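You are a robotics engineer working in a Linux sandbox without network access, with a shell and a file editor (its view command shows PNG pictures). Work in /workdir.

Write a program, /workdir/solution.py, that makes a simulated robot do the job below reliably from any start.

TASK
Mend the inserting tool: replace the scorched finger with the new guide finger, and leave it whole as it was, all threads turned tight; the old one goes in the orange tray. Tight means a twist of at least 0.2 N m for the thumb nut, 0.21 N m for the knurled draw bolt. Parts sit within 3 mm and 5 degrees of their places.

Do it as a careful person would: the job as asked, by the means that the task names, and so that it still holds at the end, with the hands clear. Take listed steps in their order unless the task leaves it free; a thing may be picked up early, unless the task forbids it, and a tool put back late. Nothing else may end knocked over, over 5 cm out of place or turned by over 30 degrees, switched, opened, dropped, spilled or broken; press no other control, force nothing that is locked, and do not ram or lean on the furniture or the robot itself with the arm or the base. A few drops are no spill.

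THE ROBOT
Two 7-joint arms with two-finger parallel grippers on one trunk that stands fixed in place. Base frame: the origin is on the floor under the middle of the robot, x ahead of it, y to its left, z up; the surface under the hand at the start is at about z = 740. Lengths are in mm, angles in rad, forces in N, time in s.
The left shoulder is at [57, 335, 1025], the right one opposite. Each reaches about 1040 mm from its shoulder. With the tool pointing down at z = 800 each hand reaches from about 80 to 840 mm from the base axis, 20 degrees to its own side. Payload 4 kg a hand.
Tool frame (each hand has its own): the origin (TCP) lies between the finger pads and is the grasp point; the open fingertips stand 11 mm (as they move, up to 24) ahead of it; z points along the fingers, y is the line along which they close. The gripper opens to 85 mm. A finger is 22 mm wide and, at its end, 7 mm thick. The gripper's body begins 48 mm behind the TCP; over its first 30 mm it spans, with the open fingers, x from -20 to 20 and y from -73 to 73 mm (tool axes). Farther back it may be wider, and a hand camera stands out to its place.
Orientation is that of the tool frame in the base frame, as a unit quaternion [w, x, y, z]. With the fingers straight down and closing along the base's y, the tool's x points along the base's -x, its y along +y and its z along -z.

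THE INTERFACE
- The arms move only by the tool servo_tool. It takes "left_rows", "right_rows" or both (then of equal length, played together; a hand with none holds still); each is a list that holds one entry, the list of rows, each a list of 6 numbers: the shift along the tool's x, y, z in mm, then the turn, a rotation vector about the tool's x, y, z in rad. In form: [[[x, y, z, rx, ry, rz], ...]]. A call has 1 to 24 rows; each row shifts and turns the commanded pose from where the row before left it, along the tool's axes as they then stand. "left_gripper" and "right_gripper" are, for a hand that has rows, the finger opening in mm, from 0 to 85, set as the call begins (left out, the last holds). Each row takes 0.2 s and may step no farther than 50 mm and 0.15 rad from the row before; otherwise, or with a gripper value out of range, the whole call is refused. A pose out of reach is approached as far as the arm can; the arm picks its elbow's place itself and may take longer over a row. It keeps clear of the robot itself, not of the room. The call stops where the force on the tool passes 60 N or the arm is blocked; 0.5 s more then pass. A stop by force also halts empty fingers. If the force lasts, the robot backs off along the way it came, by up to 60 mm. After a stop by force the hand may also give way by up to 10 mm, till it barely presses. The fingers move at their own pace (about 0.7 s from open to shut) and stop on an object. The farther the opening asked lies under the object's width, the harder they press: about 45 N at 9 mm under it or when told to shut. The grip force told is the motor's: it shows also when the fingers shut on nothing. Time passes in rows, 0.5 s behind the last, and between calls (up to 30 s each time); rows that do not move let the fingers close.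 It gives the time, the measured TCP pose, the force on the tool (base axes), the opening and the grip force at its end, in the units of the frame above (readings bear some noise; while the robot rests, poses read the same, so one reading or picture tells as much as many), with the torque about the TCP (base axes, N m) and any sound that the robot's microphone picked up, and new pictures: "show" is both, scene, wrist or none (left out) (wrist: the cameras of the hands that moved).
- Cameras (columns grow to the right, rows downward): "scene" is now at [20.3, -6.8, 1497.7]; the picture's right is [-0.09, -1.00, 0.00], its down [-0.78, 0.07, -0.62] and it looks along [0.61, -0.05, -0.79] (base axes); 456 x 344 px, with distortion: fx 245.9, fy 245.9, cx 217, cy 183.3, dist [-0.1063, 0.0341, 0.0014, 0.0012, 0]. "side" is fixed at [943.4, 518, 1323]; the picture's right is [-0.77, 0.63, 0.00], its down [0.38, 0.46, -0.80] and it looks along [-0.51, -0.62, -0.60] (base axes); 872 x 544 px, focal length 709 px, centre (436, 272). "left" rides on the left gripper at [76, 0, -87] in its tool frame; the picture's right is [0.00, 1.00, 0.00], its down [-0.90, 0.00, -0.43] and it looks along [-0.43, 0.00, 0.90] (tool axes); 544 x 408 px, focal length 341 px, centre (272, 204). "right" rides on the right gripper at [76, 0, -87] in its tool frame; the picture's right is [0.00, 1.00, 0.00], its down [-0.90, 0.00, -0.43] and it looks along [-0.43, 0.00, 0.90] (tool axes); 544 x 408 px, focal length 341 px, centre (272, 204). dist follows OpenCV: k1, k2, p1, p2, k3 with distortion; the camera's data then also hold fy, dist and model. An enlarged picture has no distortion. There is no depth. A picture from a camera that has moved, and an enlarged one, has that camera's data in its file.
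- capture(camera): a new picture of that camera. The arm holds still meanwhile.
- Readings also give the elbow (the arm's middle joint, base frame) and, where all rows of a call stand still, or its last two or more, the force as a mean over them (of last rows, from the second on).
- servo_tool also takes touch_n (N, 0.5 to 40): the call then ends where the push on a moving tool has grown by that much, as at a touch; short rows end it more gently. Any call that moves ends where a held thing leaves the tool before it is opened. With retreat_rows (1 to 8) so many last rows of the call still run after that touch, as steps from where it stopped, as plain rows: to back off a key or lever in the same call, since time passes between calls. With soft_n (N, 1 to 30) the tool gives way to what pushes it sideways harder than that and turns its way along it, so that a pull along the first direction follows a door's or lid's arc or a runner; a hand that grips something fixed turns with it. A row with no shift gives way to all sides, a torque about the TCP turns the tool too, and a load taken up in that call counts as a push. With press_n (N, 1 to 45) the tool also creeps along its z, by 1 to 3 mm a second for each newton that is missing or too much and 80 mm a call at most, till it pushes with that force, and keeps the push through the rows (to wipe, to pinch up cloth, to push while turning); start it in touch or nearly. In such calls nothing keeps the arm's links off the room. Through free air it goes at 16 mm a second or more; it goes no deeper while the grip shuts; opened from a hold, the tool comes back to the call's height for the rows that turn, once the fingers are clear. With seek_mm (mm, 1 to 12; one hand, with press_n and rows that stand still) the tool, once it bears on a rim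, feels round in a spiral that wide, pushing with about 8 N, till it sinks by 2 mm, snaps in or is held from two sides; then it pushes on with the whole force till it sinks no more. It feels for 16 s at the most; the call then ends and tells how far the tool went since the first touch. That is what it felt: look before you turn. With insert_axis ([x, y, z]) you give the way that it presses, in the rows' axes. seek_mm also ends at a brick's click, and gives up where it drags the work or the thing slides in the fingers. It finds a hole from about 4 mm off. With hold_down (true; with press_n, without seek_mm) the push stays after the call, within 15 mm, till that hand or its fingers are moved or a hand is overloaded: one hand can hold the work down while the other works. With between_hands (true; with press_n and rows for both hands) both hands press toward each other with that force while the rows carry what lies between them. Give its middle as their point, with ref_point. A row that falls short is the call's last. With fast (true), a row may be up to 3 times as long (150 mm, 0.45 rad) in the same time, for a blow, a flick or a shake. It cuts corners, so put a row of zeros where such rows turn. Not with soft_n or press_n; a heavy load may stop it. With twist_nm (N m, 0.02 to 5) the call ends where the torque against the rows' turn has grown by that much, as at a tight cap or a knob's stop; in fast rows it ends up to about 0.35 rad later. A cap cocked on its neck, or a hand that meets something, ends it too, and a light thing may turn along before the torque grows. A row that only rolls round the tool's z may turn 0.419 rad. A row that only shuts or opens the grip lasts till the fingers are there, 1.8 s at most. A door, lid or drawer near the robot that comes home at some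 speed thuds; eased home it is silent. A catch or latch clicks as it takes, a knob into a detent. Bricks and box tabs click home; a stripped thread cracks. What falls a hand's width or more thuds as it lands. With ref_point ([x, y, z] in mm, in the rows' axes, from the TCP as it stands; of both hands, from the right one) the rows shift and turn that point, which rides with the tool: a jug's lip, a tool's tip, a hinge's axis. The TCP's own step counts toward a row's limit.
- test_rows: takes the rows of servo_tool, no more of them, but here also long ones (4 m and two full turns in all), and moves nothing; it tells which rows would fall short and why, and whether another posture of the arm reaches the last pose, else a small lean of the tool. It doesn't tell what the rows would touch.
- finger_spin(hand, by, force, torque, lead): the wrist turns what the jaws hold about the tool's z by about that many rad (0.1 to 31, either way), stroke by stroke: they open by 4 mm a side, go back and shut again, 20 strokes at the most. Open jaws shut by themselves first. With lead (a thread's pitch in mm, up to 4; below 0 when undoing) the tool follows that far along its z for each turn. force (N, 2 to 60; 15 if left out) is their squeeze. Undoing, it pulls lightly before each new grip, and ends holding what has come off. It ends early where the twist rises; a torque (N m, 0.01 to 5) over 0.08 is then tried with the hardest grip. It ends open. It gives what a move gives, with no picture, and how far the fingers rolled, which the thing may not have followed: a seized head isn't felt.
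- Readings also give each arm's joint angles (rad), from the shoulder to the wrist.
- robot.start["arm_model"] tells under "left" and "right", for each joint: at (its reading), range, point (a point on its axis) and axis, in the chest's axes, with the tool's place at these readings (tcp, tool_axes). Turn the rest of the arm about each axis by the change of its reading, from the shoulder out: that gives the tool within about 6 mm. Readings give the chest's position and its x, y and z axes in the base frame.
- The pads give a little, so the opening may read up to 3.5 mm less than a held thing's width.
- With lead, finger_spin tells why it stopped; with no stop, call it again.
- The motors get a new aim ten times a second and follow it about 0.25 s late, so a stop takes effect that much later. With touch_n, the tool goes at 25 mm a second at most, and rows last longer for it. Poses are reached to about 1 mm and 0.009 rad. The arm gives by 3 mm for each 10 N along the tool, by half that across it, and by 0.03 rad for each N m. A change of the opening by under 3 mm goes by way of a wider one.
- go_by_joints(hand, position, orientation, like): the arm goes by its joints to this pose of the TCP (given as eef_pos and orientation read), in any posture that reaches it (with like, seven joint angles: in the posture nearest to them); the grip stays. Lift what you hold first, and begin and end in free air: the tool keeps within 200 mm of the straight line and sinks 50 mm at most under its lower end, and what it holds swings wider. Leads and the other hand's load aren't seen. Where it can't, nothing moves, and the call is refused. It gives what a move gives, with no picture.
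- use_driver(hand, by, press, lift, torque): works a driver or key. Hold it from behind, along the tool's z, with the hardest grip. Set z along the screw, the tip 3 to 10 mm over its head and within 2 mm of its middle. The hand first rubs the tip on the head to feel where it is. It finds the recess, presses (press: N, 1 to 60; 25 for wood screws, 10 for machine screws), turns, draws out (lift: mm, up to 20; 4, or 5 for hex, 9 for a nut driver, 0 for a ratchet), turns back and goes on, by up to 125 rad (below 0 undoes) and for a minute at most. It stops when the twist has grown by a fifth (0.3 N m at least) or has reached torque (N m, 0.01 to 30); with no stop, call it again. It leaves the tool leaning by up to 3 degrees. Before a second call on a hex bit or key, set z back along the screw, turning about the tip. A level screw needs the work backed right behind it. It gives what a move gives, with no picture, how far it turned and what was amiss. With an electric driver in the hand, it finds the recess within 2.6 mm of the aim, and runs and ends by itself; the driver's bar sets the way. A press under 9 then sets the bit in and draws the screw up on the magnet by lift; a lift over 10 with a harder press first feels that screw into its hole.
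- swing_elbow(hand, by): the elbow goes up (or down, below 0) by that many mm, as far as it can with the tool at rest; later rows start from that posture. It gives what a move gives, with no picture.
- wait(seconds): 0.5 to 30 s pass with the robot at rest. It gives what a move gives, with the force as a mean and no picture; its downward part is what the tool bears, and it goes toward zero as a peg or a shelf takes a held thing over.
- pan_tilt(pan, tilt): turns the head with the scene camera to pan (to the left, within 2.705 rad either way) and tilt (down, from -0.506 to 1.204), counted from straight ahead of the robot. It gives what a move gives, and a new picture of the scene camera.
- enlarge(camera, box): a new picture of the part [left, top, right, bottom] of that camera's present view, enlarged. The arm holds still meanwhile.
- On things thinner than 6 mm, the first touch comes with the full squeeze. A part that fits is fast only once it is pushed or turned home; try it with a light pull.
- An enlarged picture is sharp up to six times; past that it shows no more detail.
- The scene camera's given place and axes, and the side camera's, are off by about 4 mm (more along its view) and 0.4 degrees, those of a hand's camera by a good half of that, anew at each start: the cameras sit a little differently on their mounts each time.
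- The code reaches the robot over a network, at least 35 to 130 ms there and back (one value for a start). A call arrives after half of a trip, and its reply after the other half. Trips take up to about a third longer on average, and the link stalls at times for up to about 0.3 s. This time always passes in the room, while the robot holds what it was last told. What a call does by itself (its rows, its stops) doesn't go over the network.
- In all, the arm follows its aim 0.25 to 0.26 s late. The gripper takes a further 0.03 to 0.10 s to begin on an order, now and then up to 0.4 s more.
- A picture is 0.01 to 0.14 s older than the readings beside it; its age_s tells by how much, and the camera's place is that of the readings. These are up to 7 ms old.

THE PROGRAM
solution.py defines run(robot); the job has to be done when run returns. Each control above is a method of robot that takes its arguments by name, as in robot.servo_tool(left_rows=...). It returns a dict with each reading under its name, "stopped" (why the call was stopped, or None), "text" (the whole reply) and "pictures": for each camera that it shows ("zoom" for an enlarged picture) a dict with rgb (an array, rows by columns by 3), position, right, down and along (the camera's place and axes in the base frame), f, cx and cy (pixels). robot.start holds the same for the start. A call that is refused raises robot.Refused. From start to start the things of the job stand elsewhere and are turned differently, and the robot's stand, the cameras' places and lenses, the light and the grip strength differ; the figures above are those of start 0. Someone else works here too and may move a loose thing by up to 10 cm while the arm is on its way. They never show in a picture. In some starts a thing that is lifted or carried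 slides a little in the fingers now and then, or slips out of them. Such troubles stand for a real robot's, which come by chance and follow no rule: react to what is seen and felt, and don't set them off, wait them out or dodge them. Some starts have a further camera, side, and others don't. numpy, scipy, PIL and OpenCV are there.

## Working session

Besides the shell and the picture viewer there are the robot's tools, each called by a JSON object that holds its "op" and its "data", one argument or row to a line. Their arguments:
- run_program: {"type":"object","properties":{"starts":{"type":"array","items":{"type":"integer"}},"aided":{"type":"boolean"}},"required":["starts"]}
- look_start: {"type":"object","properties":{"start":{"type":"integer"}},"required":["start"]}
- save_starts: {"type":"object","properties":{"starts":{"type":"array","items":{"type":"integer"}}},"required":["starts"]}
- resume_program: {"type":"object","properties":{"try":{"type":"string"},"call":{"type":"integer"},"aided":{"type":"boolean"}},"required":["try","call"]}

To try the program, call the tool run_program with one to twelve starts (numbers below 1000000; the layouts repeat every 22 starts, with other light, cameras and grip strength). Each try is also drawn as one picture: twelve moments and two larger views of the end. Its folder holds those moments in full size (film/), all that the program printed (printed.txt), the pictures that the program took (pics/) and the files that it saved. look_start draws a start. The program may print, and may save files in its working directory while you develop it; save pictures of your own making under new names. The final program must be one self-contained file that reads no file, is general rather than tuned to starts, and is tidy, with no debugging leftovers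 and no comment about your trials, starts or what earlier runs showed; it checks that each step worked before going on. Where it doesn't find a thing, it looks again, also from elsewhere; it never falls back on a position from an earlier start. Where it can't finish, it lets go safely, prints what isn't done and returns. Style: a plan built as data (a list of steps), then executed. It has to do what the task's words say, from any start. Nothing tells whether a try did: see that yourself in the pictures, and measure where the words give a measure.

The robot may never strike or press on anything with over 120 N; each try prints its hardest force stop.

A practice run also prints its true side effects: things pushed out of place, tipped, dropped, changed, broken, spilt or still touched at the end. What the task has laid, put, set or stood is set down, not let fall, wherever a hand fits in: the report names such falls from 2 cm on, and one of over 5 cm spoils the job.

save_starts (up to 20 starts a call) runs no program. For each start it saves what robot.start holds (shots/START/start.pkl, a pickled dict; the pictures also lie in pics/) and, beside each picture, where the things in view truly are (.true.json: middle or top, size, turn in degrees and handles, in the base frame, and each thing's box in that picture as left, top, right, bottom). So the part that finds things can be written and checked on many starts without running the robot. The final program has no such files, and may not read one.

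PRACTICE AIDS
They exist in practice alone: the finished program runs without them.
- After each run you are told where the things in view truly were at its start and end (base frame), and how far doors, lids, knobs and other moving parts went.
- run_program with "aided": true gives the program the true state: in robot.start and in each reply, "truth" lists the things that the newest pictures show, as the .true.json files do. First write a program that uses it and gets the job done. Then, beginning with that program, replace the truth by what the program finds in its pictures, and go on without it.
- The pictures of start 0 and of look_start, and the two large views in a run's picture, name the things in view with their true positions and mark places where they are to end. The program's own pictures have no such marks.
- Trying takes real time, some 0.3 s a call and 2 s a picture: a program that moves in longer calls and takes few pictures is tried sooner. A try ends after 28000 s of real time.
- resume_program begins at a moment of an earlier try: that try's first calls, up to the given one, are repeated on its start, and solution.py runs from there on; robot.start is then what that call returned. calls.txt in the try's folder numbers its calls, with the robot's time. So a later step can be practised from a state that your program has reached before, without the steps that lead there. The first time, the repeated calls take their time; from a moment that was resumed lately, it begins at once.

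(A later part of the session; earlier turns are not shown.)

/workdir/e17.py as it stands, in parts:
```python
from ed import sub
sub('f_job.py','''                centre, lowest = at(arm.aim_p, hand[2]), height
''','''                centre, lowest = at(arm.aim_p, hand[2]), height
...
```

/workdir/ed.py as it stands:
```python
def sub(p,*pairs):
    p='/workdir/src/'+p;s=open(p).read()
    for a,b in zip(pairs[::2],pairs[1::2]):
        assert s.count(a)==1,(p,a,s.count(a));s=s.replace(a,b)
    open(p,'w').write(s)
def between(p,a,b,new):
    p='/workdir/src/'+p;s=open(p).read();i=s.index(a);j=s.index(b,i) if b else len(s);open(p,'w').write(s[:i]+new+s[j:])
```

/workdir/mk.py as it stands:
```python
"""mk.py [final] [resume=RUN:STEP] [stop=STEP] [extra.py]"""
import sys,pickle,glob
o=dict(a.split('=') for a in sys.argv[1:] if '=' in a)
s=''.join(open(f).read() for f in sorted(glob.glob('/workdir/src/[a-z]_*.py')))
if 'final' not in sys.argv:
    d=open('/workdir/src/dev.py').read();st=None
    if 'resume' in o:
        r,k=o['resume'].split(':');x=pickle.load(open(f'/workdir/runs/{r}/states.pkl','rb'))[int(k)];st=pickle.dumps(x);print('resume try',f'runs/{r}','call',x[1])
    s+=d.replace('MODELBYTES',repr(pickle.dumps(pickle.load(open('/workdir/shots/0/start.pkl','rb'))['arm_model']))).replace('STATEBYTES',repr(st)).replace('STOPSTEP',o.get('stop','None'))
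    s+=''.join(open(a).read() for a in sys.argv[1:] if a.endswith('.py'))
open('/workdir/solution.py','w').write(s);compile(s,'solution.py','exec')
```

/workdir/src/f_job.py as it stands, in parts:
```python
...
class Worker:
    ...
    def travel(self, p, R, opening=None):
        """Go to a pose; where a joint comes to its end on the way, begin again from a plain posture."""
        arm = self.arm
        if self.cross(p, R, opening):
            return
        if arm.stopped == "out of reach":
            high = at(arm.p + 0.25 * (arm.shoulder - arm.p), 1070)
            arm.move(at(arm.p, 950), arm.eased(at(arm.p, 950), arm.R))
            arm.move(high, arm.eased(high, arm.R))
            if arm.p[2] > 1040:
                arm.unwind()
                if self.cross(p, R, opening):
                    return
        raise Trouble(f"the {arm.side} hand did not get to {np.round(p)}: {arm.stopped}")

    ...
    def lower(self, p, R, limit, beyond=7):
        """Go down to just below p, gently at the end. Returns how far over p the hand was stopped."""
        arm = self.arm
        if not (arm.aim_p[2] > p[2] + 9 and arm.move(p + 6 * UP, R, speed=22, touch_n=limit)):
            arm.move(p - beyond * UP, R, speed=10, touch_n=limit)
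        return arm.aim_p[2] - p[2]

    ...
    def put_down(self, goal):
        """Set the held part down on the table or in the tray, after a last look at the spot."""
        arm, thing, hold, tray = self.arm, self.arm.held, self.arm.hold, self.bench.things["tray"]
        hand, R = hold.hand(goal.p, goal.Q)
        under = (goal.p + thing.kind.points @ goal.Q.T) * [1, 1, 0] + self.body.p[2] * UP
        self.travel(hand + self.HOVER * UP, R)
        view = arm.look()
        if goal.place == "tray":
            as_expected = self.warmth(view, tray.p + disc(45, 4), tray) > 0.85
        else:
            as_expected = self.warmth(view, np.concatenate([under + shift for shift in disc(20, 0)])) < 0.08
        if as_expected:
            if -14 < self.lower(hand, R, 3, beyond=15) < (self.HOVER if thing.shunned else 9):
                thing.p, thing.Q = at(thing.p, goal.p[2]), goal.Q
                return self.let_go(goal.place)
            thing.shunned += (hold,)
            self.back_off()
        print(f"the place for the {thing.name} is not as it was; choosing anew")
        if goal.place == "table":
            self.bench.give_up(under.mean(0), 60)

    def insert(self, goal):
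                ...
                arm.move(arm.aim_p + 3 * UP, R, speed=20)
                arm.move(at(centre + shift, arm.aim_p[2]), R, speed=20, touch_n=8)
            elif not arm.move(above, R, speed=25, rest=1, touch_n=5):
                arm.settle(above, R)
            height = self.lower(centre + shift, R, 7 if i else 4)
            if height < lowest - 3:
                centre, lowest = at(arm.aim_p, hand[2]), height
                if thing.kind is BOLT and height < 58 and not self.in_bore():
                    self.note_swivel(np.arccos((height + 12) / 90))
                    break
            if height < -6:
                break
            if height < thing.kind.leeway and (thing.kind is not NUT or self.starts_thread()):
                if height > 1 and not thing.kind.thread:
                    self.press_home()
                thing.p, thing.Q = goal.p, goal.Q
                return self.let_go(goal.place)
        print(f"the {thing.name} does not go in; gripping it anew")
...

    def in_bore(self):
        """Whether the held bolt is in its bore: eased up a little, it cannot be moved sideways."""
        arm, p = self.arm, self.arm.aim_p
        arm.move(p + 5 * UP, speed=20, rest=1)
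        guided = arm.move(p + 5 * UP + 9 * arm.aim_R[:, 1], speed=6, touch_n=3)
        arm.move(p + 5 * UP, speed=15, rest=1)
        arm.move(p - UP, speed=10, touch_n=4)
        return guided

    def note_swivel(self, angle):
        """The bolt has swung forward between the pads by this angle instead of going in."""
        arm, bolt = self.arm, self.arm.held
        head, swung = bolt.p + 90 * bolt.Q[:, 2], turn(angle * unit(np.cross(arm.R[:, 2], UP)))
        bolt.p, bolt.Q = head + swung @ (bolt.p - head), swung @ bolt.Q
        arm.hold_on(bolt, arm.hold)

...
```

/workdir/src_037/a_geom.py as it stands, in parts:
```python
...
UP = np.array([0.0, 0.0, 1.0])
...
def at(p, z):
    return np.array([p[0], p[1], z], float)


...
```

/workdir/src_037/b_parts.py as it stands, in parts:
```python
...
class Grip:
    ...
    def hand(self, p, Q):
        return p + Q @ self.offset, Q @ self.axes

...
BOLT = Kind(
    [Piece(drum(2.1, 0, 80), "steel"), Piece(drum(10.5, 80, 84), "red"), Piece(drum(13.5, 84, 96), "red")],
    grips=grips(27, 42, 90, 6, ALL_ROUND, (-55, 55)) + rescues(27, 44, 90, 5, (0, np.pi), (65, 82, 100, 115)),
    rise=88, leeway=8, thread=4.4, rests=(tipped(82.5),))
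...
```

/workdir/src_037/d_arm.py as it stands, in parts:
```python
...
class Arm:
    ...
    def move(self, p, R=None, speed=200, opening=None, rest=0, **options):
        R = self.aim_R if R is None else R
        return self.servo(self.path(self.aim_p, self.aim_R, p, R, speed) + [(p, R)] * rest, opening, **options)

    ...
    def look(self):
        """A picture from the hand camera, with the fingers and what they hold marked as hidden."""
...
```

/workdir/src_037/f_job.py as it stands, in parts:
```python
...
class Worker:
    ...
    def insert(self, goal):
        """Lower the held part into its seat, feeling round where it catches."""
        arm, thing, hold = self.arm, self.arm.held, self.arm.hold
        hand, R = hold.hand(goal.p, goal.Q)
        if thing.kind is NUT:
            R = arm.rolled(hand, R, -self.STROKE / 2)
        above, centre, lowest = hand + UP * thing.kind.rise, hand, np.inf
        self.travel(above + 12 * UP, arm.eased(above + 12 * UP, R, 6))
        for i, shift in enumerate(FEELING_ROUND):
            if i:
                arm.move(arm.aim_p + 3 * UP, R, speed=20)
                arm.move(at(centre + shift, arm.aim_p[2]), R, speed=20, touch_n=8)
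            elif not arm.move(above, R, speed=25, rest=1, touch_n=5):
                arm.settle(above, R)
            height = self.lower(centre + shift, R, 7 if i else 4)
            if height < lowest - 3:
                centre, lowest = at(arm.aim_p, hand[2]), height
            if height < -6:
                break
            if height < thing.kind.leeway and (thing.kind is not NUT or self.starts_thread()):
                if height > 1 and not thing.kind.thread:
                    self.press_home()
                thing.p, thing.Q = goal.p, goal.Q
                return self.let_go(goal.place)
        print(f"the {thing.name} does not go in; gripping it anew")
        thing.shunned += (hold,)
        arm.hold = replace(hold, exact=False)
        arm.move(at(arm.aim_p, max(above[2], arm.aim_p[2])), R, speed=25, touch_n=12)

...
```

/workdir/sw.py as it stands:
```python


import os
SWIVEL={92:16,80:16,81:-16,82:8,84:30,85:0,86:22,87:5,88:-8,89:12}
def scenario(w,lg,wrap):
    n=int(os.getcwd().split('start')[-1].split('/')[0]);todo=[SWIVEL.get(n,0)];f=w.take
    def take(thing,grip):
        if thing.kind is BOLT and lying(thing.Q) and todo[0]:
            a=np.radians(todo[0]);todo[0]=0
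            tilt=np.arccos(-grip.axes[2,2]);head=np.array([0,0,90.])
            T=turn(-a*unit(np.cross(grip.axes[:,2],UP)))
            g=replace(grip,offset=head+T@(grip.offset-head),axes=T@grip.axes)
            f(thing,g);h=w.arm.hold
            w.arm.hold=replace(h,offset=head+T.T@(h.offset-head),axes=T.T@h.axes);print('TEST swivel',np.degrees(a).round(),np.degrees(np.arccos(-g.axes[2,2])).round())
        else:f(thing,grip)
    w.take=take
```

```bash
cd /workdir; cat sl.sh; sed -n 1,95p runs/043_start80/log.txt | sed 's/ el \[.*\] \[.*\]\( stopped\)/\1/; s/ el \[.*\]$//' | cut -c1-190
```

```text
#!/bin/bash
# sl.sh run from to
awk -v a="^=== $2 " -v b="^=== $3 " '$0~a{f=1} $0~b{f=0} f' runs/$1/log.txt | sed -e 's/ el \[[^]]*\] \[[^]]*\]//' -e 's/stopped in row/STOP/' -e 's/([a-z]* hand): the force on the tool changed.*//' -e 's/([a-z]* hand): the torque grew.*/tq/' | cut -c1-${4:-175}
=== 23 bring ['draw bolt', 'tool'] call 471 t=0
> choose draw bolt table->tool left exact True gripyaw 225 tilt 55 off [ 10.4  10.4 100.3] to [710.5  65.9 774.5] yaw 45 tilt 0 posture [187.1   0.8  -1.3] [83.1  1.2  1.9] 0.0s gaps 5.3 2.9
  #472 [994.4] l rows=5 gripp=85.0: [559.3 123.7 891.1] lean [ 0.3 -0. ] y-100 F [ 0.2 -0.2  1.1] T -0.03 op 85.5 0 j7 1.4
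  #473 capture left None
> sighting 0.57 [544.7  63.3 742.6] tilt 83 (match 0.75)
> located draw bolt table [544.7  63.3 742.6] TRUE-belief [-1.   1.7  0.2] at [556.0, 111.0, 749.0] yaw 166.0 (belief 172) tilt 82 (belief 83) 2s
> choose draw bolt table->tool left exact True gripyaw 225 tilt 55 off [ 10.4  10.4 100.3] to [710.5  65.9 774.5] yaw 45 tilt 0 posture [186.7   0.8  -1.3] [83.1  1.2  1.9] 0.0s gaps 5.3 2.9
  #474 capture side None
> take draw bolt table TRUE-belief [-1.   1.7  0.2] at [556.0, 111.0, 749.0] yaw 166.0 (belief 172) tilt 82 (belief 83)
  #475 [1000.4] l rows=24 gripp=42.0: [571. 160. 802.] lean [-10.2 -37.8] y75 F [-0.6 -0.9 -0.2] T 0.01 op 42.5 0 j7 -0.6
  #476 [1001.1] l rows=1 gripp=42.0: [571.2 159.9 802. ] lean [-10.2 -37.9] y75 F [ 0.2  0.2 -0.6] T 0.03 op 42.5 0 j7 -0.6
  #477 [1002.1] l rows=2: [570.4 161.1 802. ] lean [-10.2 -37.9] y75 F [ 0.1 -0.8 -0.7] T 0.01 op 42.5 0 j7 -0.6
  #478 [1003.0] l rows=2: [570.5 161.4 803.3] lean [-10.3 -38.3] y75 F [0.5 0.6 0. ] T -0.01 op 42.5 0 j7 -0.6
  #479 [1005.2] l rows=8 touch=5: [571.1 162.  766.9] lean [-10.3 -38.3] y75 F [ 0.5 -0.5 -0.3] T 0.01 op 42.5 0 j7 -0.6
  #480 [1006.4] l rows=1 gripp=0.0: [570.7 162.1 766.8] lean [-10.3 -38.1] y75 F [-0.2 -0.2  0. ] T 0.01 op 27.4 43 j7 -0.6
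  #481 [1007.7] l rows=4 touch=8: [570.5 161.1 781.9] lean [-10.3 -38.1] y75 F [ 0.2  0.7 -0.7] T 0.03 op 27.4 43 j7 -0.6
> taken draw bolt TRUE-belief [-0.4  0.6  0.1] at [556.0, 109.0, 764.0] yaw 165.0 (belief 172) tilt 82 (belief 83)
!! TEST swivel 16.0 39.0
> choose draw bolt hand->tool left exact True gripyaw 225 tilt 55 off [ 10.1  10.1 100.9] to [710.5  65.9 774.5] yaw 45 tilt 0 posture [185.8   0.9  -1.3] [83.1  1.2  1.9] 0.0s gaps 19.9 3.6
  #482 [1013.3] l rows=24: [710.8  80.4 975.5] lean [ -0.1 -46.8] y-90 F [ 1.  -0.5  0.6] T -0.02 op 27.4 43 j7 1.8
  #483 [1014.7] l rows=4 touch=5: [710.6  80.6 963.8] lean [ -0.1 -46.8] y-90 F [-0.1  0.1 -1.7] T 0.02 op 27.4 43 j7 1.8
> lower TRUE-belief [  0.5 -11.5   2.1] at [711.0, 55.0, 913.0] yaw 5.0 (belief 45) tilt 16 (belief 0)
  #484 [1016.5] l rows=19 touch=4: [710.   79.8 947.2] lean [ -0.1 -47. ] y-90 F [0.  0.5 0.4] T 0.0 op 27.4 43 j7 1.9 stopped in row 6 (left hand): the force on the tool changed by as much 
> height 71.8
  #485 [1017.3] l rows=1: [710.5  80.  949.4] lean [ -0.1 -46.8] y-90 F [0.6 1.  0. ] T 0.02 op 27.4 43 j7 1.8
  #486 [1018.1] l rows=1 touch=8: [710.3  81.6 950.3] lean [ -0.1 -46.8] y-90 F [-0.2  0.6 -0.5] T -0.03 op 27.4 43 j7 1.9
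> lower TRUE-belief [ -0.3 -10.5   2.7] at [710.0, 57.0, 900.0] yaw 5.0 (belief 45) tilt 16 (belief 0)
  #487 [1019.4] l rows=16 touch=7: [710.2  81.7 947.5] lean [ -0.1 -47. ] y-91 F [-0.2  1.   0.1] T -0.01 op 27.4 43 j7 1.9 stopped in row 4 (left hand): the force on the tool changed by as 
> height 72.1
  #488 [1020.1] l rows=1: [710.2  81.8 949.5] lean [ -0.5 -46.9] y-90 F [ 0.2 -0.5 -0.6] T -0.02 op 27.4 43 j7 1.8
  #489 [1020.9] l rows=1 touch=8: [709.1  79.9 949.8] lean [ -0.4 -46.9] y-90 F [-0.1 -0.1 -1. ] T -0.01 op 27.4 43 j7 1.8
> lower TRUE-belief [  0.3 -10.6   2.1] at [709.0, 55.0, 899.0] yaw 5.0 (belief 45) tilt 16 (belief 0)
  #490 [1022.2] l rows=16 touch=7: [709.3  80.2 947.3] lean [ -0.3 -46.9] y-90 F [0.6 0.5 0.5] T 0.01 op 27.4 43 j7 1.9 stopped in row 4 (left hand): the force on the tool changed by as much
> height 71.9
  #491 [1023.0] l rows=1: [709.   80.4 949.2] lean [ -0.  -46.6] y-90 F [-0.3  0.9 -0.1] T 0.0 op 27.4 43 j7 1.8
  #492 [1023.7] l rows=1 touch=8: [708.5  79.3 949.6] lean [ -0.  -46.9] y-90 F [-0.2  0.4 -0.2] T 0.0 op 27.4 43 j7 1.9
> lower TRUE-belief [  0.6 -11.    2.3] at [709.0, 54.0, 899.0] yaw 5.0 (belief 45) tilt 16 (belief 0)
  #493 [1025.0] l rows=16 touch=7: [708.7  79.2 946.9] lean [  0.  -47.1] y-90 F [-0.1 -0.7  0.2] T -0.03 op 27.4 43 j7 1.9 stopped in row 4 (left hand): the force on the tool changed by as 
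> height 71.5
  #494 [1025.8] l rows=1: [708.5  79.  950.2] lean [  0.  -46.8] y-90 F [ 0.2  0.4 -0.7] T 0.03 op 27.4 43 j7 1.9
  #495 [1026.5] l rows=1 touch=8: [709.   77.6 950.1] lean [ -0.3 -46.8] y-91 F [-0.3 -0.7  0.2] T 0.03 op 27.4 42 j7 1.8
> lower TRUE-belief [ -0.  -10.4   2.8] at [709.0, 53.0, 900.0] yaw 5.0 (belief 45) tilt 16 (belief 0)
  #496 [1030.3] l rows=16 touch=7: [709.3  75.6 885.9] lean [ -0.3 -47.2] y-91 F [-0.6 -2.9  5.9] T -0.02 op 27.4 42 j7 2.0
  #497 [1032.2] l rows=7 touch=7: [709.2  75.4 876.5] lean [ -0.3 -47.4] y-91 F [-0.4 -2.4 10.1] T 0.0 op 27.2 43 j7 2.0
> height -7.0
  #498 [1033.4] l rows=3: [709.   75.2 876.7] lean [ -0.3 -47.2] y-91 F [ 0.2 -3.8  6. ] T 0.03 op 27.2 43 j7 2.0
  #499 [1035.6] l rows=8 touch=3: [701.5  75.6 876.1] lean [ -0.2 -47. ] y-91 F [-0.2 -2.8  4. ] T -0.03 op 27.2 43 j7 2.0
  #500 [1036.9] l rows=4: [708.5  75.2 876.4] lean [ -0.5 -47.1] y-91 F [-1.7 -2.6  5.6] T -0.04 op 27.2 43 j7 2.0
  #501 [1038.3] l rows=3 touch=4: [709.   75.  876.1] lean [ -0.3 -47.3] y-91 F [-0.5 -3.2  2.3] T -0.01 op 27.2 43 j7 2.0 stopped in row 3 (left hand): the force on the tool changed by as m
!! the draw bolt does not go in; gripping it anew
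  #502 [1042.4] l rows=18 touch=12: [709.3  76.5 963.6] lean [  0.1 -46.4] y-90 F [ 0.3  0.5 -0.7] T -0.01 op 27.2 43 j7 1.8
> choose draw bolt hand->table left exact False gripyaw 225 tilt 32 off [ -6.6  -7.7 104.8] to [515.9 -12.  742.6] yaw -18 tilt 82 posture [75.   1.2  1.7] [126.6   1.2   2.2] 0.2s gaps 20.0
  #503 [1045.5] l rows=11: [560.4  82.1 803.7] lean [-19.3 -39.9] y-115 F [ 0.8 -0.3  2.7] T 0.06 op 27.2 43 j7 2.3
  #504 capture left None
> load draw bolt TRUE-belief [  4.8   8.4 -18.3] at [541.0, 41.0, 768.0] yaw -19.0 (belief -18) tilt 57 (belief 83)
> lower TRUE-belief [  4.8   8.4 -18.3] at [541.0, 41.0, 768.0] yaw -19.0 (belief -18) tilt 57 (belief 83)
  #505 [1047.5] l rows=7 touch=3: [560.3  82.8 775.2] lean [-19.5 -39.7] y-115 F [0.  1.8 2.8] T -0.02 op 27.2 42 j7 2.3
  #506 [1049.2] l rows=11 touch=3: [560.2  83.  768.4] lean [-19.4 -39.8] y-115 F [-0.7 -1.2  0.6] T -0.01 op 27.2 43 j7 2.3 stopped in row 6 (left hand): the force on the tool changed by as
> height 2.1
  #507 [1050.1] l rows=1 gripp=42.0: [560.2  82.9 768.4] lean [-19.4 -39.4] y-115 F [-0.  -0.1  0.3] T 0.01 op 42.0 0 j7 2.3
  #508 [1051.3] l rows=3: [560.8  81.2 803.2] lean [-19.4 -39.4] y-115 F [-0.4  0.4  0.2] T -0.03 op 42.0 0 j7 2.3
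> released draw bolt TRUE-belief [2.  3.5 0.2] at [538.0, 37.0, 749.0] yaw -24.0 (belief -18) tilt 82 (belief 82)
> choose draw bolt table->tool left exact True gripyaw 45 tilt 55 off [-10.4 -10.4 100.3] to [710.5  65.9 774.5] yaw -135 tilt 0 posture [163.2   0.9  -1.3] [83.1  1.2  1.9] 0.0s gaps 5.3 2.
  #509 [1054.0] l rows=10 gripp=85.0: [545.8  36.8 890.2] lean [ 0.  -0.2] y-160 F [ 0.1 -0.1  0.9] T 0.0 op 85.3 0 j7 2.3
  #510 capture left None
> sighting 0.47 [518.7  -6.9 742.6] tilt 83 (match 0.77)
> located draw bolt table [518.7  -6.9 742.6] TRUE-belief [-1.   0.9  0.2] at [538.0, 37.0, 749.0] yaw -24.0 (belief -18) tilt 82 (belief 83) 3s
> choose draw bolt table->tool left exact True gripyaw 45 tilt 55 off [-10.4 -10.4 100.3] to [710.5  65.9 774.5] yaw -135 tilt 0 posture [160.7   0.9  -1.3] [83.1  1.2  1.9] 0.0s gaps 5.3 2.
  #511 capture side None
> take draw bolt table TRUE-belief [-1.   0.9  0.2] at [538.0, 37.0, 749.0] yaw -24.0 (belief -18) tilt 82 (belief 83)
  #512 [1059.8] l rows=24 gripp=42.0: [557.6  72.  823.3] lean [ -9.1 -19.4] y18 F [-0.8 -0.6  0.3] T 0.02 op 42.4 0 j7 -0.1
  #513 [1061.8] l rows=7 gripp=42.0: [561.   81.5 805.8] lean [-11.2 -23.9] y65 F [ 0.1 -0.8 -0.6] T 0.01 op 42.4 0 j7 -0.7
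  #514 [1062.7] l rows=2: [561.   81.2 804.6] lean [-11.2 -23.9] y65 F [ 0.2 -0.1 -0.3] T 0.01 op 42.4 0 j7 -0.7
  #515 [1063.7] l rows=2: [560.   81.2 805.8] lean [-11.2 -23.9] y64 F [-0.4  0.6 -0.4] T -0.03 op 42.4 0 j7 -0.7
  #516 [1065.9] l rows=8 touch=5: [559.3  80.7 770. ] lean [-11.3 -24.1] y64 F [ 0.6  0.6 -0.1] T -0.01 op 42.4 0 j7 -0.7
  #517 [1066.8] l rows=2: [560.3  81.4 769.7] lean [-11.2 -23.9] y65 F [ 0.4 -0.4  0.3] T -0.02 op 42.4 0 j7 -0.7
  #518 [1068.0] l rows=1 gripp=0.0: [560.1  81.3 770. ] lean [-11.1 -24.1] y65 F [-0.3  0.4  0.2] T 0.0 op 27.7 43 j7 -0.7
  #519 [1069.4] l rows=4 touch=8: [559.9  81.7 784.9] lean [-11.1 -24.1] y65 F [-0.7  0.3  0.1] T 0.02 op 27.7 43 j7 -0.7
> taken draw bolt TRUE-belief [-1.   0.6  0.2] at [538.0, 37.0, 764.0] yaw -24.0 (belief -18) tilt 82 (belief 83)
> choose draw bolt hand->tool left exact True gripyaw 45 tilt 55 off [-10.3 -10.2 100.2] to [710.5  65.9 774.5] yaw -135 tilt 0 posture [162.1   0.9  -1.3] [82.5  1.2  1.9] 0.0s gaps 19.9 2.
  #520 [1074.7] l rows=23: [710.7  80.2 975.4] lean [ -0.  -46.9] y-89 F [-0.2 -0.3 -0.1] T -0.03 op 27.7 43 j7 1.8
  #521 [1076.0] l rows=4 touch=5: [710.3  80.5 962.6] lean [ -0.5 -46.8] y-90 F [-0.1 -0.3 -0.1] T 0.0 op 27.7 43 j7 1.9
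> lower TRUE-belief [ 1.1 -0.2  0.7] at [711.0, 66.0, 911.0] yaw -169.0 (belief -135) tilt 0 (belief 0)
  #522 [1080.4] l rows=19 touch=4: [710.6  80.2 880.2] lean [ -0.5 -46.8] y-90 F [1.2 1.9 0.7] T -0.01 op 27.7 43 j7 2.0
  #523 [1081.9] l rows=7 touch=4: [710.8  81.2 874.2] lean [ -0.4 -46.8] y-90 F [2.  2.1 0.4] T 0.03 op 27.0 43 j7 2.0 stopped in row 5 (left hand): the force on the tool changed by as much 
> height -0.8
  #524 [1083.1] l rows=3: [710.5  80.  879.2] lean [ -0.1 -46.8] y-91 F [0.2 2.8 0.1] T 0.03 op 27.0 42 j7 2.0
  #525 [1084.4] l rows=8 touch=3: [710.   80.3 879.3] lean [  0.  -46.9] y-91 F [ 1.7  0.6 -0.1] T 0.03 op 27.0 43 j7 2.0 stopped in row 4 (left hand): the force on the tool changed by as mu
  #526 [1085.4] l rows=2: [710.2  80.3 879.3] lean [ -0.1 -46.9] y-90 F [ 0.4  1.4 -0.1] T 0.02 op 27.0 43 j7 2.0
  #527 [1086.8] l rows=4 touch=4: [710.5  81.2 873.9] lean [ -0.2 -47. ] y-90 F [0.3 2.9 2.2] T 0.01 op 27.0 43 j7 2.0
  #528 [1087.7] l rows=1 gripp=42.0: [710.5  80.  872.7] lean [ -0. -47.] y-90 F [0.4 0.3 0.3] T 0.0 op 42.1 0 j7 2.0
  #529 [1088.9] l rows=3: [710.5  80.  908.8] lean [ -0.1 -46.9] y-90 F [ 0.6  0.  -0.3] T 0.01 op 42.1 0 j7 2.0
> released draw bolt TRUE-belief [ 0.5  1.1 -0.5] at [711.0, 67.0, 822.0] yaw -169.0 (belief -135) tilt 0 (belief 0)
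=== 24 screw_on ['draw bolt'] call 529 t=1088.9
  #530 [1089.8] l rows=1: [710.1  80.2 923.2] lean [ -0.1 -46.9] y-90 F [-0.4  0.2 -1.5] T 0.01 op 42.1 0 j7 1.9
```

```bash
cd /workdir; cat > e18.py <<'E'
from ed import sub,between
sub('f_job.py','''                    self.note_swivel(np.arccos((height + 12) / 90))
''','''                    self.note_swivel(np.arctan2(28, max(height, 0) + 14))
''')
between('f_job.py','    def in_bore','    def note_swivel','''    def in_bore(self):
        """Whether the held bolt is in its bore: drawn up a little, it cannot be moved sideways."""
        arm, p, R = self.arm, self.arm.aim_p, self.arm.aim_R
        arm.move(p + 14 * UP, R, speed=20, rest=1)
        guided = arm.move(p + 14 * UP + 10 * R[:, 1], R, speed=6, touch_n=4)
        arm.move(p + 14 * UP, R, speed=15, rest=1)
        return guided and self.lower(p, R, 7, beyond=2) < 4

''')
sub('f_job.py','''"""The bolt has swung forward between the pads by this angle instead of going in."""''','''"""The bolt has swung forward between the pads, over the cap's rim, instead of going in."""''')
E
python3 e18.py; grep -n "in_bore" -B8 -A16 src/f_job.py | sed -n 1,60p
```

```text
415-            if i:
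416-                arm.move(arm.aim_p + 3 * UP, R, speed=20)
417-                arm.move(at(centre + shift, arm.aim_p[2]), R, speed=20, touch_n=8)
418-            elif not arm.move(above, R, speed=25, rest=1, touch_n=5):
419-                arm.settle(above, R)
420-            height = self.lower(centre + shift, R, 7 if i else 4)
421-            if height < lowest - 3:
422-                centre, lowest = at(arm.aim_p, hand[2]), height
423:                if thing.kind is BOLT and height < 58 and not self.in_bore():
424-                    self.note_swivel(np.arctan2(28, max(height, 0) + 14))
425-                    break
426-            if height < -6:
427-                break
428-            if height < thing.kind.leeway and (thing.kind is not NUT or self.starts_thread()):
429-                if height > 1 and not thing.kind.thread:
430-                    self.press_home()
431-                thing.p, thing.Q = goal.p, goal.Q
432-                return self.let_go(goal.place)
433-        print(f"the {thing.name} does not go in; gripping it anew")
434-        thing.shunned += (hold,)
435-        arm.hold = replace(arm.hold, exact=False)
436-        arm.move(at(arm.aim_p, max(above[2], arm.aim_p[2])), R, speed=25, touch_n=12)
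437-
438:    def in_bore(self):
439-        """Whether the held bolt is in its bore: drawn up a little, it cannot be moved sideways."""
440-        arm, p, R = self.arm, self.arm.aim_p, self.arm.aim_R
441-        arm.move(p + 14 * UP, R, speed=20, rest=1)
442-        guided = arm.move(p + 14 * UP + 10 * R[:, 1], R, speed=6, touch_n=4)
443-        arm.move(p + 14 * UP, R, speed=15, rest=1)
444-        return guided and self.lower(p, R, 7, beyond=2) < 4
445-
446-    def note_swivel(self, angle):
447-        """The bolt has swung forward between the pads, over the cap's rim, instead of going in."""
448-        arm, bolt = self.arm, self.arm.held
449-        head, swung = bolt.p + 90 * bolt.Q[:, 2], turn(angle * unit(np.cross(arm.R[:, 2], UP)))
450-        bolt.p, bolt.Q = head + swung @ (bolt.p - head), swung @ bolt.Q
451-        arm.hold_on(bolt, arm.hold)
452-
453-    def press_home(self):
454-        """Push the held part down while it circles a little."""
```

```bash
cd /workdir; cat > e19.py <<'E'
from ed import sub,between
between('f_job.py','''            if height < lowest - 3:
''','''            if height < -6:
''','''            if thing.kind is BOLT and height < min(lowest - 3, 58):
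                if not self.in_bore():
                    self.note_swivel(np.arctan2(28, max(height, 0) + 14))
                    break
                height = self.lower(centre + shift, R, 7)
            if height < lowest - 3:
                centre, lowest = at(arm.aim_p, hand[2]), height
''')
between('f_job.py','    def in_bore','    def note_swivel','''    def in_bore(self):
        """Draw the held bolt up a little and push it sideways: in its bore it cannot give way."""
        arm, p, R = self.arm, self.arm.aim_p + 14 * UP, self.arm.aim_R
        arm.move(p, R, speed=20, rest=1)
        guided = arm.move(p + 10 * R[:, 1], R, speed=6, touch_n=4)
        arm.move(p, R, speed=15, rest=1)
        return guided

''')
E
python3 e19.py; python3 mk.py resume=036_start81:23 sw.py
```

```text
resume try runs/036_start81 call 527
```

{"op": "resume_program", "data": {
  "try": "runs/036_start81",
  "call": 527,
  "aided": true
}}

```text
start 81: the program ran to its end; ended at 1073 s after 27 calls; force stops 0; side effects: none; picture: runs/044_start81/film.png
truly, at the start (base frame, mm): guide finger middle [455.0, 130.0, 797.0], turned -90.0 degrees; guide finger middle [472.0, 140.0, 797.0], turned -30.0 degrees; guide finger middle [472.0, 160.0, 797.0], turned 30.0 degrees; guide finger middle [455.0, 170.0, 797.0], turned 90.0 degrees; guide finger middle [515.0, -60.0, 783.0], turned -90.0 degrees; guide finger middle [438.0, 140.0, 797.0], turned -150.0 degrees; clamp ring middle [455.0, 150.0, 784.0], turned -90.0 degrees; bronze stripper middle [455.0, 150.0, 814.0], turned -90.0 degrees; guide cap middle [455.0, 150.0, 839.0], turned -90.0 degrees; thumb nut middle [455.0, 212.0, 798.0], turned -90.0 degrees; thumb nut middle [455.0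, 88.0, 799.0], turned -90.0 degrees; knurled draw bolt middle [455.0, 150.0, 818.0], turned -90.0 degrees; scorched finger middle [438.0, 160.0, 797.0], turned 150.0 degrees; orange tray top [385.0, -170.0, 744.0], turned -90.0 degrees; orange tray middle [385.0, -170.0, 755.0], turned -90.0 degrees; inserting tool leaflet middle [663.0, 137.0, 873.0], turned -94.0 degrees
truly, at the end (base frame, mm): guide finger middle [455.0, 130.0, 797.0], turned -90.0 degrees; guide finger middle [473.0, 140.0, 797.0], turned -30.0 degrees; guide finger middle [437.0, 160.0, 797.0], turned 150.0 degrees; guide finger middle [437.0, 140.0, 797.0], turned -150.0 degrees; clamp ring middle [455.0, 150.0, 784.0], turned -91.0 degrees; bronze stripper middle [455.0, 150.0, 814.0], turned -89.0 degrees; guide cap middle [455.0, 150.0, 839.0], turned -90.0 degrees; thumb nut middle [455.0, 212.0, 798.0], turned 138.0 degrees; thumb nut middle [455.0, 88.0, 798.0], turned 49.0 degrees; knurled draw bolt middle [474.0, 188.0, 842.0], turned 125.0 degrees; scorched finger middle [382.0, -177.0, 747.0], turned -22.0 degrees; orange tray top [385.0, -170.0, 744.0], turned -90.0 degrees; through screw middle [415.0, 707.0, 784.0], turned -90.0 degrees; through screw middle [415.0, 733.0, 784.0], turned -90.0 degrees; cross screwdriver middle [320.0, 840.0, 755.0], turned 86.0 degrees
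TEST swivel -16.0 71.0
the draw bolt does not go in; gripping it anew
FAILED step 23 bring ['draw bolt', 'tool'] call 550: Trouble neither hand can move the draw bolt
While leaving off: neither hand can move the draw bolt.
```

```bash
cd /workdir; python3 mk.py resume=036_start82:23 sw.py
```

```text
resume try runs/036_start82 call 464
```

{"op": "resume_program", "data": {
  "try": "runs/036_start82",
  "call": 464,
  "aided": true
}}

```text
start 82: the program ran to its end; ended at 1228 s after 131 calls; force stops 0; side effects: none; picture: runs/045_start82/film.png
truly, at the start (base frame, mm): guide finger middle [696.0, 53.0, 797.0], turned -135.0 degrees; guide finger middle [716.0, 48.0, 797.0], turned -75.0 degrees; guide finger middle [725.0, 81.0, 797.0], turned 45.0 degrees; guide finger middle [605.0, -124.0, 783.0], turned -135.0 degrees; guide finger middle [691.0, 72.0, 797.0], turned 165.0 degrees; clamp ring middle [711.0, 67.0, 784.0], turned -135.0 degrees; bronze stripper middle [711.0, 67.0, 814.0], turned -135.0 degrees; guide cap middle [711.0, 67.0, 839.0], turned -135.0 degrees; thumb nut middle [755.0, 111.0, 798.0], turned -135.0 degrees; thumb nut middle [667.0, 23.0, 799.0], turned -135.0 degrees; knurled draw bolt middle [711.0, 67.0, 818.0], turned -135.0 degrees; scorched finger middle [705.0, 86.0, 797.0], turned 105.0 degrees; orange tray top [435.0, -110.0, 744.0], turned -135.0 degrees; orange tray middle [435.0, -110.0, 755.0], turned -135.0 degrees
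truly, at the end (base frame, mm): guide finger middle [697.0, 53.0, 797.0], turned -135.0 degrees; guide finger middle [716.0, 48.0, 797.0], turned -75.0 degrees; guide finger middle [706.0, 87.0, 797.0], turned 105.0 degrees; guide finger middle [691.0, 72.0, 797.0], turned 165.0 degrees; clamp ring middle [710.0, 68.0, 784.0], turned -135.0 degrees; bronze stripper middle [711.0, 67.0, 814.0], turned -136.0 degrees; guide cap middle [711.0, 68.0, 839.0], turned -135.0 degrees; thumb nut middle [755.0, 111.0, 798.0], turned 126.0 degrees; thumb nut middle [667.0, 23.0, 798.0], turned 0.0 degrees; knurled draw bolt middle [711.0, 67.0, 818.0], turned -48.0 degrees; scorched finger middle [435.0, -109.0, 748.0], turned 67.0 degrees; orange tray top [435.0, -110.0, 744.0], turned -135.0 degrees
TEST swivel 8.0 47.0
the draw bolt does not go in; gripping it anew
done 1228.0 595 {'draw bolt': 28, 'first nut': 41, 'second nut': 41}
```

```bash
cd /workdir; python3 mk.py resume=036_start86:23 sw.py
```

```text
resume try runs/036_start86 call 471
```

{"op": "resume_program", "data": {
  "try": "runs/036_start86",
  "call": 471,
  "aided": true
}}

```text
start 86: the program ran to its end; ended at 1075 s after 18 calls; force stops 0; side effects: none; picture: runs/046_start86/film.png
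truly, at the start (base frame, mm): guide finger middle [722.0, 110.0, 797.0], turned 30.0 degrees; guide finger middle [705.0, 120.0, 797.0], turned 90.0 degrees; guide finger middle [765.0, -110.0, 783.0], turned -90.0 degrees; guide finger middle [688.0, 90.0, 797.0], turned -150.0 degrees; clamp ring middle [705.0, 100.0, 784.0], turned -90.0 degrees; bronze stripper middle [705.0, 100.0, 814.0], turned -90.0 degrees; guide cap middle [705.0, 100.0, 839.0], turned -90.0 degrees; thumb nut middle [705.0, 162.0, 798.0], turned -90.0 degrees; thumb nut middle [705.0, 38.0, 799.0], turned -90.0 degrees; knurled draw bolt middle [705.0, 100.0, 818.0], turned -90.0 degrees; scorched finger middle [688.0, 110.0, 797.0], turned 150.0 degrees; orange tray top [770.0, -207.0, 747.0], turned 82.0 degrees
truly, at the end (base frame, mm): guide finger middle [722.0, 110.0, 797.0], turned 30.0 degrees; guide finger middle [705.0, 121.0, 797.0], turned 90.0 degrees; guide finger middle [687.0, 90.0, 797.0], turned -150.0 degrees; clamp ring middle [704.0, 100.0, 784.0], turned -90.0 degrees; bronze stripper middle [705.0, 100.0, 814.0], turned -90.0 degrees; guide cap middle [705.0, 100.0, 839.0], turned -90.0 degrees; thumb nut middle [705.0, 162.0, 798.0], turned 112.0 degrees; thumb nut middle [705.0, 38.0, 798.0], turned 62.0 degrees; knurled draw bolt middle [703.0, 61.0, 846.0], turned 27.0 degrees; orange tray top [770.0, -207.0, 747.0], turned 82.0 degrees
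TEST swivel 22.0 33.0
the draw bolt does not go in; gripping it anew
FAILED step 23 bring ['draw bolt', 'tool'] call 485: Trouble neither hand can move the draw bolt
While leaving off: neither hand can move the draw bolt.
```

```bash
cd /workdir; for r in runs/04[456]_*; do echo $r; sed '/=== 24/q' $r/log.txt | grep -E "^> (height|lower|released|load)|^!!|touch=4" | sed 's/ el \[.*\] \[.*\]\( stopped\)/\1/; s/ el \[.*\]$//; s/(left hand).*//' | grep -v "^> lower" | cut -c1-150 | awk '/> height/{printf "%s ",$3;next}{print "\n"$0}' | grep -v '^$'; done
```

```text
runs/044_start81
!! TEST swivel -16.0 71.0
  #543 [1048.9] l rows=19 touch=4: [461.8 163.1 947. ] lean [-23.9 -40.6] y60 F [0.7 0.9 1.1] T 0.0 op 27.4 43 j7 -0.5 stopped in row 5 
73.2 18.6 
  #548 [1058.0] l rows=9 touch=4: [471.5 158.6 906.6] lean [-23.4 -40.5] y60 F [ 0.2 -0.4 -0.7] T 0.01 op 27.4 43 j7 -0.4
!! the draw bolt does not go in; gripping it anew
!! FAILED step 23 bring ['draw bolt', 'tool'] call 550: Trouble neither hand can move the draw bolt
!! While leaving off: neither hand can move the draw bolt.
runs/045_start82
!! TEST swivel 8.0 47.0
  #478 [1025.8] l rows=19 touch=4: [710.2  83.3 951.8] lean [  0.2 -47. ] y-90 F [-0.6  0.3 -0.4] T 0.01 op 28.2 38 j7 1.8 stopped in row 5 
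78.2 78.0 78.1 78.5 78.3 78.5 78.3 78.5 78.3 78.2 78.4 78.2 78.4 77.9 77.9 78.2 78.0 
!! the draw bolt does not go in; gripping it anew
> load draw bolt TRUE-belief [-1.2 -0.3 -4.6] at [564.0, 146.0, 777.0] yaw 135.0 (belief 143) tilt 74 (belief 82)
0.9 
> released draw bolt TRUE-belief [-3.5  0.9  1.8] at [562.0, 147.0, 749.0] yaw 135.0 (belief 143) tilt 82 (belief 82)
  #544 [1108.0] l rows=19 touch=4: [710.2  81.1 878.5] lean [  0.3 -46.9] y-90 F [-0.5 -0.1  0.1] T -0.03 op 27.5 38 j7 1.9
  #545 [1109.7] l rows=7 touch=4: [710.4  80.  873.9] lean [  0.3 -46.7] y-90 F [-1.4 -2.1  0.1] T 0.05 op 27.5 38 j7 1.9 stopped in row 6 
1.4 
  #547 [1113.0] l rows=9 touch=4: [708.8  81.1 887.9] lean [  0.4 -46.9] y-91 F [ 0.9 -1.5 -0.6] T 0.03 op 27.5 38 j7 1.9 stopped in row 5 
1.4 
> released draw bolt TRUE-belief [ 0.6 -0.6  1.1] at [711.0, 67.0, 822.0] yaw -14.0 (belief 45) tilt 0 (belief 0)
runs/046_start86
!! TEST swivel 22.0 33.0
  #481 [1053.7] l rows=19 touch=4: [703.9 114.  906.8] lean [ -0.1 -46.9] y-90 F [ 0.7 -0.7 -0.2] T -0.01 op 27.5 39 j7 1.9 stopped in row 15 
33.3 
  #483 [1057.8] l rows=9 touch=4: [694.3 114.4 921. ] lean [ -0.1 -46.8] y-90 F [-0.4  0.  -0.5] T -0.01 op 27.5 37 j7 1.9
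!! the draw bolt does not go in; gripping it anew
!! FAILED step 23 bring ['draw bolt', 'tool'] call 485: Trouble neither hand can move the draw bolt
!! While leaving off: neither hand can move the draw bolt.
```

```bash
cd /workdir; cat > e20.py <<'E'
from ed import sub,between
between('f_job.py','''            height = self.lower(centre + shift, R, 7 if i else 4)
''','''            if height < lowest - 3:
                centre''','''            height = (self.lower_bolt if thing.kind is BOLT else self.lower)(centre + shift, R, 7 if i else 4)
''')
sub('f_job.py','''            if height < lowest - 3:
                centre, lowest = at(arm.aim_p, hand[2]), height
            if height < -6:
                break
''','''            if height < -6:
                break
            if height < lowest - 3:
                centre, lowest = at(arm.aim_p, hand[2]), height
''','replace(arm.hold, exact=False)','replace(hold, exact=False)')
between('f_job.py','    def in_bore','    def press_home','''    def lower_bolt(self, p, R, limit):
        """The bolt can swivel between the pads and pass beside its bore; inside, it resists a sideways push."""
        arm, halfway = self.arm, p + 44 * UP
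        if arm.aim_p[2] > p[2] + 58:
            arm.move(p + 30 * UP, R, speed=22, touch_n=limit)
            if arm.aim_p[2] > p[2] + 58:
                return arm.aim_p[2] - p[2]
            arm.move(at(p, arm.aim_p[2] + 14), R, speed=20, rest=1)
            over = arm.aim_p
            if not arm.move(over + 10 * R[:, 1], R, speed=6, touch_n=4):
                return -np.inf
            arm.move(at(p, over[2]), R, speed=15, rest=1)
        return self.lower(p, R, limit)

'''.replace('''arm, halfway = self.arm, p + 44 * UP''','arm = self.arm'))
sub('f_job.py','''        self.travel(hand + self.HOVER * UP, R)
        view = arm.look()
''','''        hover, limit, early = (80, 7, 80) if thing.shunned else (self.HOVER, 3, 9)     # it may sit askew in the hand
        self.travel(hand + hover * UP, R)
        view = arm.look()
''','''self.lower(hand, R, 3, beyond=15) < (self.HOVER if thing.shunned else 9):''','''self.lower(hand, R, limit, beyond=15) < early:''')
E
python3 e20.py; python3 mk.py resume=036_start81:23 sw.py
```

```text
resume try runs/036_start81 call 527
```

{"op": "resume_program", "data": {
  "try": "runs/036_start81",
  "call": 527,
  "aided": true
}}

```text
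start 81: the program ran to its end; ended at 1231 s after 127 calls; force stops 0; side effects: none; picture: runs/047_start81/film.png
truly, at the start (base frame, mm): guide finger middle [455.0, 130.0, 797.0], turned -90.0 degrees; guide finger middle [472.0, 140.0, 797.0], turned -30.0 degrees; guide finger middle [472.0, 160.0, 797.0], turned 30.0 degrees; guide finger middle [455.0, 170.0, 797.0], turned 90.0 degrees; guide finger middle [515.0, -60.0, 783.0], turned -90.0 degrees; guide finger middle [438.0, 140.0, 797.0], turned -150.0 degrees; clamp ring middle [455.0, 150.0, 784.0], turned -90.0 degrees; bronze stripper middle [455.0, 150.0, 814.0], turned -90.0 degrees; guide cap middle [455.0, 150.0, 839.0], turned -90.0 degrees; thumb nut middle [455.0, 212.0, 798.0], turned -90.0 degrees; thumb nut middle [455.0, 88.0, 799.0], turned -90.0 degrees; knurled draw bolt middle [455.0, 150.0, 818.0], turned -90.0 degrees; scorched finger middle [438.0, 160.0, 797.0], turned 150.0 degrees; orange tray top [385.0, -170.0, 744.0], turned -90.0 degrees; orange tray middle [385.0, -170.0, 755.0], turned -90.0 degrees; inserting tool leaflet middle [663.0, 137.0, 873.0], turned -94.0 degrees
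truly, at the end (base frame, mm): guide finger middle [455.0, 130.0, 797.0], turned -90.0 degrees; guide finger middle [437.0, 160.0, 797.0], turned 150.0 degrees; guide finger middle [437.0, 140.0, 797.0], turned -150.0 degrees; clamp ring middle [455.0, 150.0, 784.0], turned -91.0 degrees; bronze stripper middle [455.0, 150.0, 814.0], turned -89.0 degrees; guide cap middle [455.0, 151.0, 839.0], turned -90.0 degrees; thumb nut middle [455.0, 212.0, 798.0], turned 138.0 degrees; thumb nut middle [455.0, 88.0, 798.0], turned 50.0 degrees; knurled draw bolt middle [455.0, 150.0, 818.0], turned 82.0 degrees; scorched finger middle [382.0, -177.0, 747.0], turned -22.0 degrees; orange tray top [385.0, -170.0, 744.0], turned -90.0 degrees; through screw middle [415.0, 707.0, 784.0], turned -90.0 degrees; through screw middle [415.0, 733.0, 784.0], turned -90.0 degrees; cross screwdriver middle [320.0, 840.0, 755.0], turned 86.0 degrees
TEST swivel -16.0 71.0
the draw bolt does not go in; gripping it anew
done 1230.8 654 {'draw bolt': 28, 'first nut': 41, 'second nut': 41}
```

```bash
cd /workdir; python3 mk.py resume=036_start80:23 sw.py
```

```text
resume try runs/036_start80 call 471
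```

{"op": "resume_program", "data": {
  "try": "runs/036_start80",
  "call": 471,
  "aided": true
}}

```text
start 80: the program ran to its end; ended at 1189 s after 97 calls; force stops 0; side effects: none; picture: runs/048_start80/film.png
truly, at the start (base frame, mm): guide finger middle [696.0, 53.0, 797.0], turned -135.0 degrees; guide finger middle [725.0, 81.0, 797.0], turned 45.0 degrees; guide finger middle [605.0, -124.0, 783.0], turned -135.0 degrees; guide finger middle [691.0, 72.0, 797.0], turned 165.0 degrees; clamp ring middle [711.0, 67.0, 784.0], turned -135.0 degrees; bronze stripper middle [711.0, 67.0, 814.0], turned -135.0 degrees; guide cap middle [711.0, 67.0, 839.0], turned -135.0 degrees; thumb nut middle [754.0, 111.0, 798.0], turned -135.0 degrees; thumb nut middle [667.0, 23.0, 799.0], turned -135.0 degrees; knurled draw bolt middle [711.0, 67.0, 818.0], turned -135.0 degrees; scorched finger middle [705.0, 86.0, 797.0], turned 105.0 degrees; orange tray top [435.0, -110.0, 744.0], turned -135.0 degrees; orange tray middle [435.0, -110.0, 755.0], turned -135.0 degrees
truly, at the end (base frame, mm): guide finger middle [696.0, 53.0, 797.0], turned -135.0 degrees; guide finger middle [716.0, 48.0, 797.0], turned -75.0 degrees; guide finger middle [725.0, 82.0, 797.0], turned 45.0 degrees; guide finger middle [705.0, 87.0, 797.0], turned 105.0 degrees; guide finger middle [691.0, 72.0, 797.0], turned 165.0 degrees; clamp ring middle [711.0, 68.0, 784.0], turned -135.0 degrees; bronze stripper middle [710.0, 68.0, 814.0], turned -136.0 degrees; guide cap middle [711.0, 68.0, 839.0], turned -135.0 degrees; thumb nut middle [754.0, 111.0, 798.0], turned 73.0 degrees; thumb nut middle [667.0, 23.0, 798.0], turned 35.0 degrees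; knurled draw bolt middle [711.0, 67.0, 818.0], turned -29.0 degrees; scorched finger middle [431.0, -114.0, 747.0], turned 135.0 degrees; orange tray top [435.0, -110.0, 744.0], turned -135.0 degrees
TEST swivel 16.0 39.0
the draw bolt does not go in; gripping it anew
done 1188.7 568 {'draw bolt': 28, 'first nut': 41, 'second nut': 41}
```

```bash
cd /workdir; python3 mk.py resume=036_start86:23 sw.py
```

```text
resume try runs/036_start86 call 471
```

{"op": "resume_program", "data": {
  "try": "runs/036_start86",
  "call": 471,
  "aided": true
}}

```text
start 86: the program ran to its end; ended at 1221 s after 90 calls; force stops 0; side effects: none; picture: runs/049_start86/film.png
truly, at the start (base frame, mm): guide finger middle [722.0, 110.0, 797.0], turned 30.0 degrees; guide finger middle [705.0, 120.0, 797.0], turned 90.0 degrees; guide finger middle [765.0, -110.0, 783.0], turned -90.0 degrees; guide finger middle [688.0, 90.0, 797.0], turned -150.0 degrees; clamp ring middle [705.0, 100.0, 784.0], turned -90.0 degrees; bronze stripper middle [705.0, 100.0, 814.0], turned -90.0 degrees; guide cap middle [705.0, 100.0, 839.0], turned -90.0 degrees; thumb nut middle [705.0, 162.0, 798.0], turned -90.0 degrees; thumb nut middle [705.0, 38.0, 799.0], turned -90.0 degrees; knurled draw bolt middle [705.0, 100.0, 818.0], turned -90.0 degrees; scorched finger middle [688.0, 110.0, 797.0], turned 150.0 degrees; orange tray top [770.0, -207.0, 747.0], turned 82.0 degrees
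truly, at the end (base frame, mm): guide finger middle [705.0, 80.0, 797.0], turned -90.0 degrees; guide finger middle [722.0, 110.0, 797.0], turned 30.0 degrees; guide finger middle [705.0, 121.0, 797.0], turned 90.0 degrees; guide finger middle [687.0, 110.0, 797.0], turned -30.0 degrees; guide finger middle [687.0, 90.0, 797.0], turned -150.0 degrees; clamp ring middle [704.0, 100.0, 784.0], turned -90.0 degrees; bronze stripper middle [705.0, 100.0, 814.0], turned -89.0 degrees; guide cap middle [704.0, 101.0, 839.0], turned -90.0 degrees; thumb nut middle [705.0, 162.0, 798.0], turned 112.0 degrees; thumb nut middle [705.0, 38.0, 798.0], turned 62.0 degrees; knurled draw bolt middle [705.0, 100.0, 818.0], turned 18.0 degrees; orange tray top [770.0, -207.0, 747.0], turned 82.0 degrees
TEST swivel 22.0 33.0
the draw bolt does not go in; gripping it anew
done 1221.0 561 {'draw bolt': 28, 'first nut': 41, 'second nut': 41}
```

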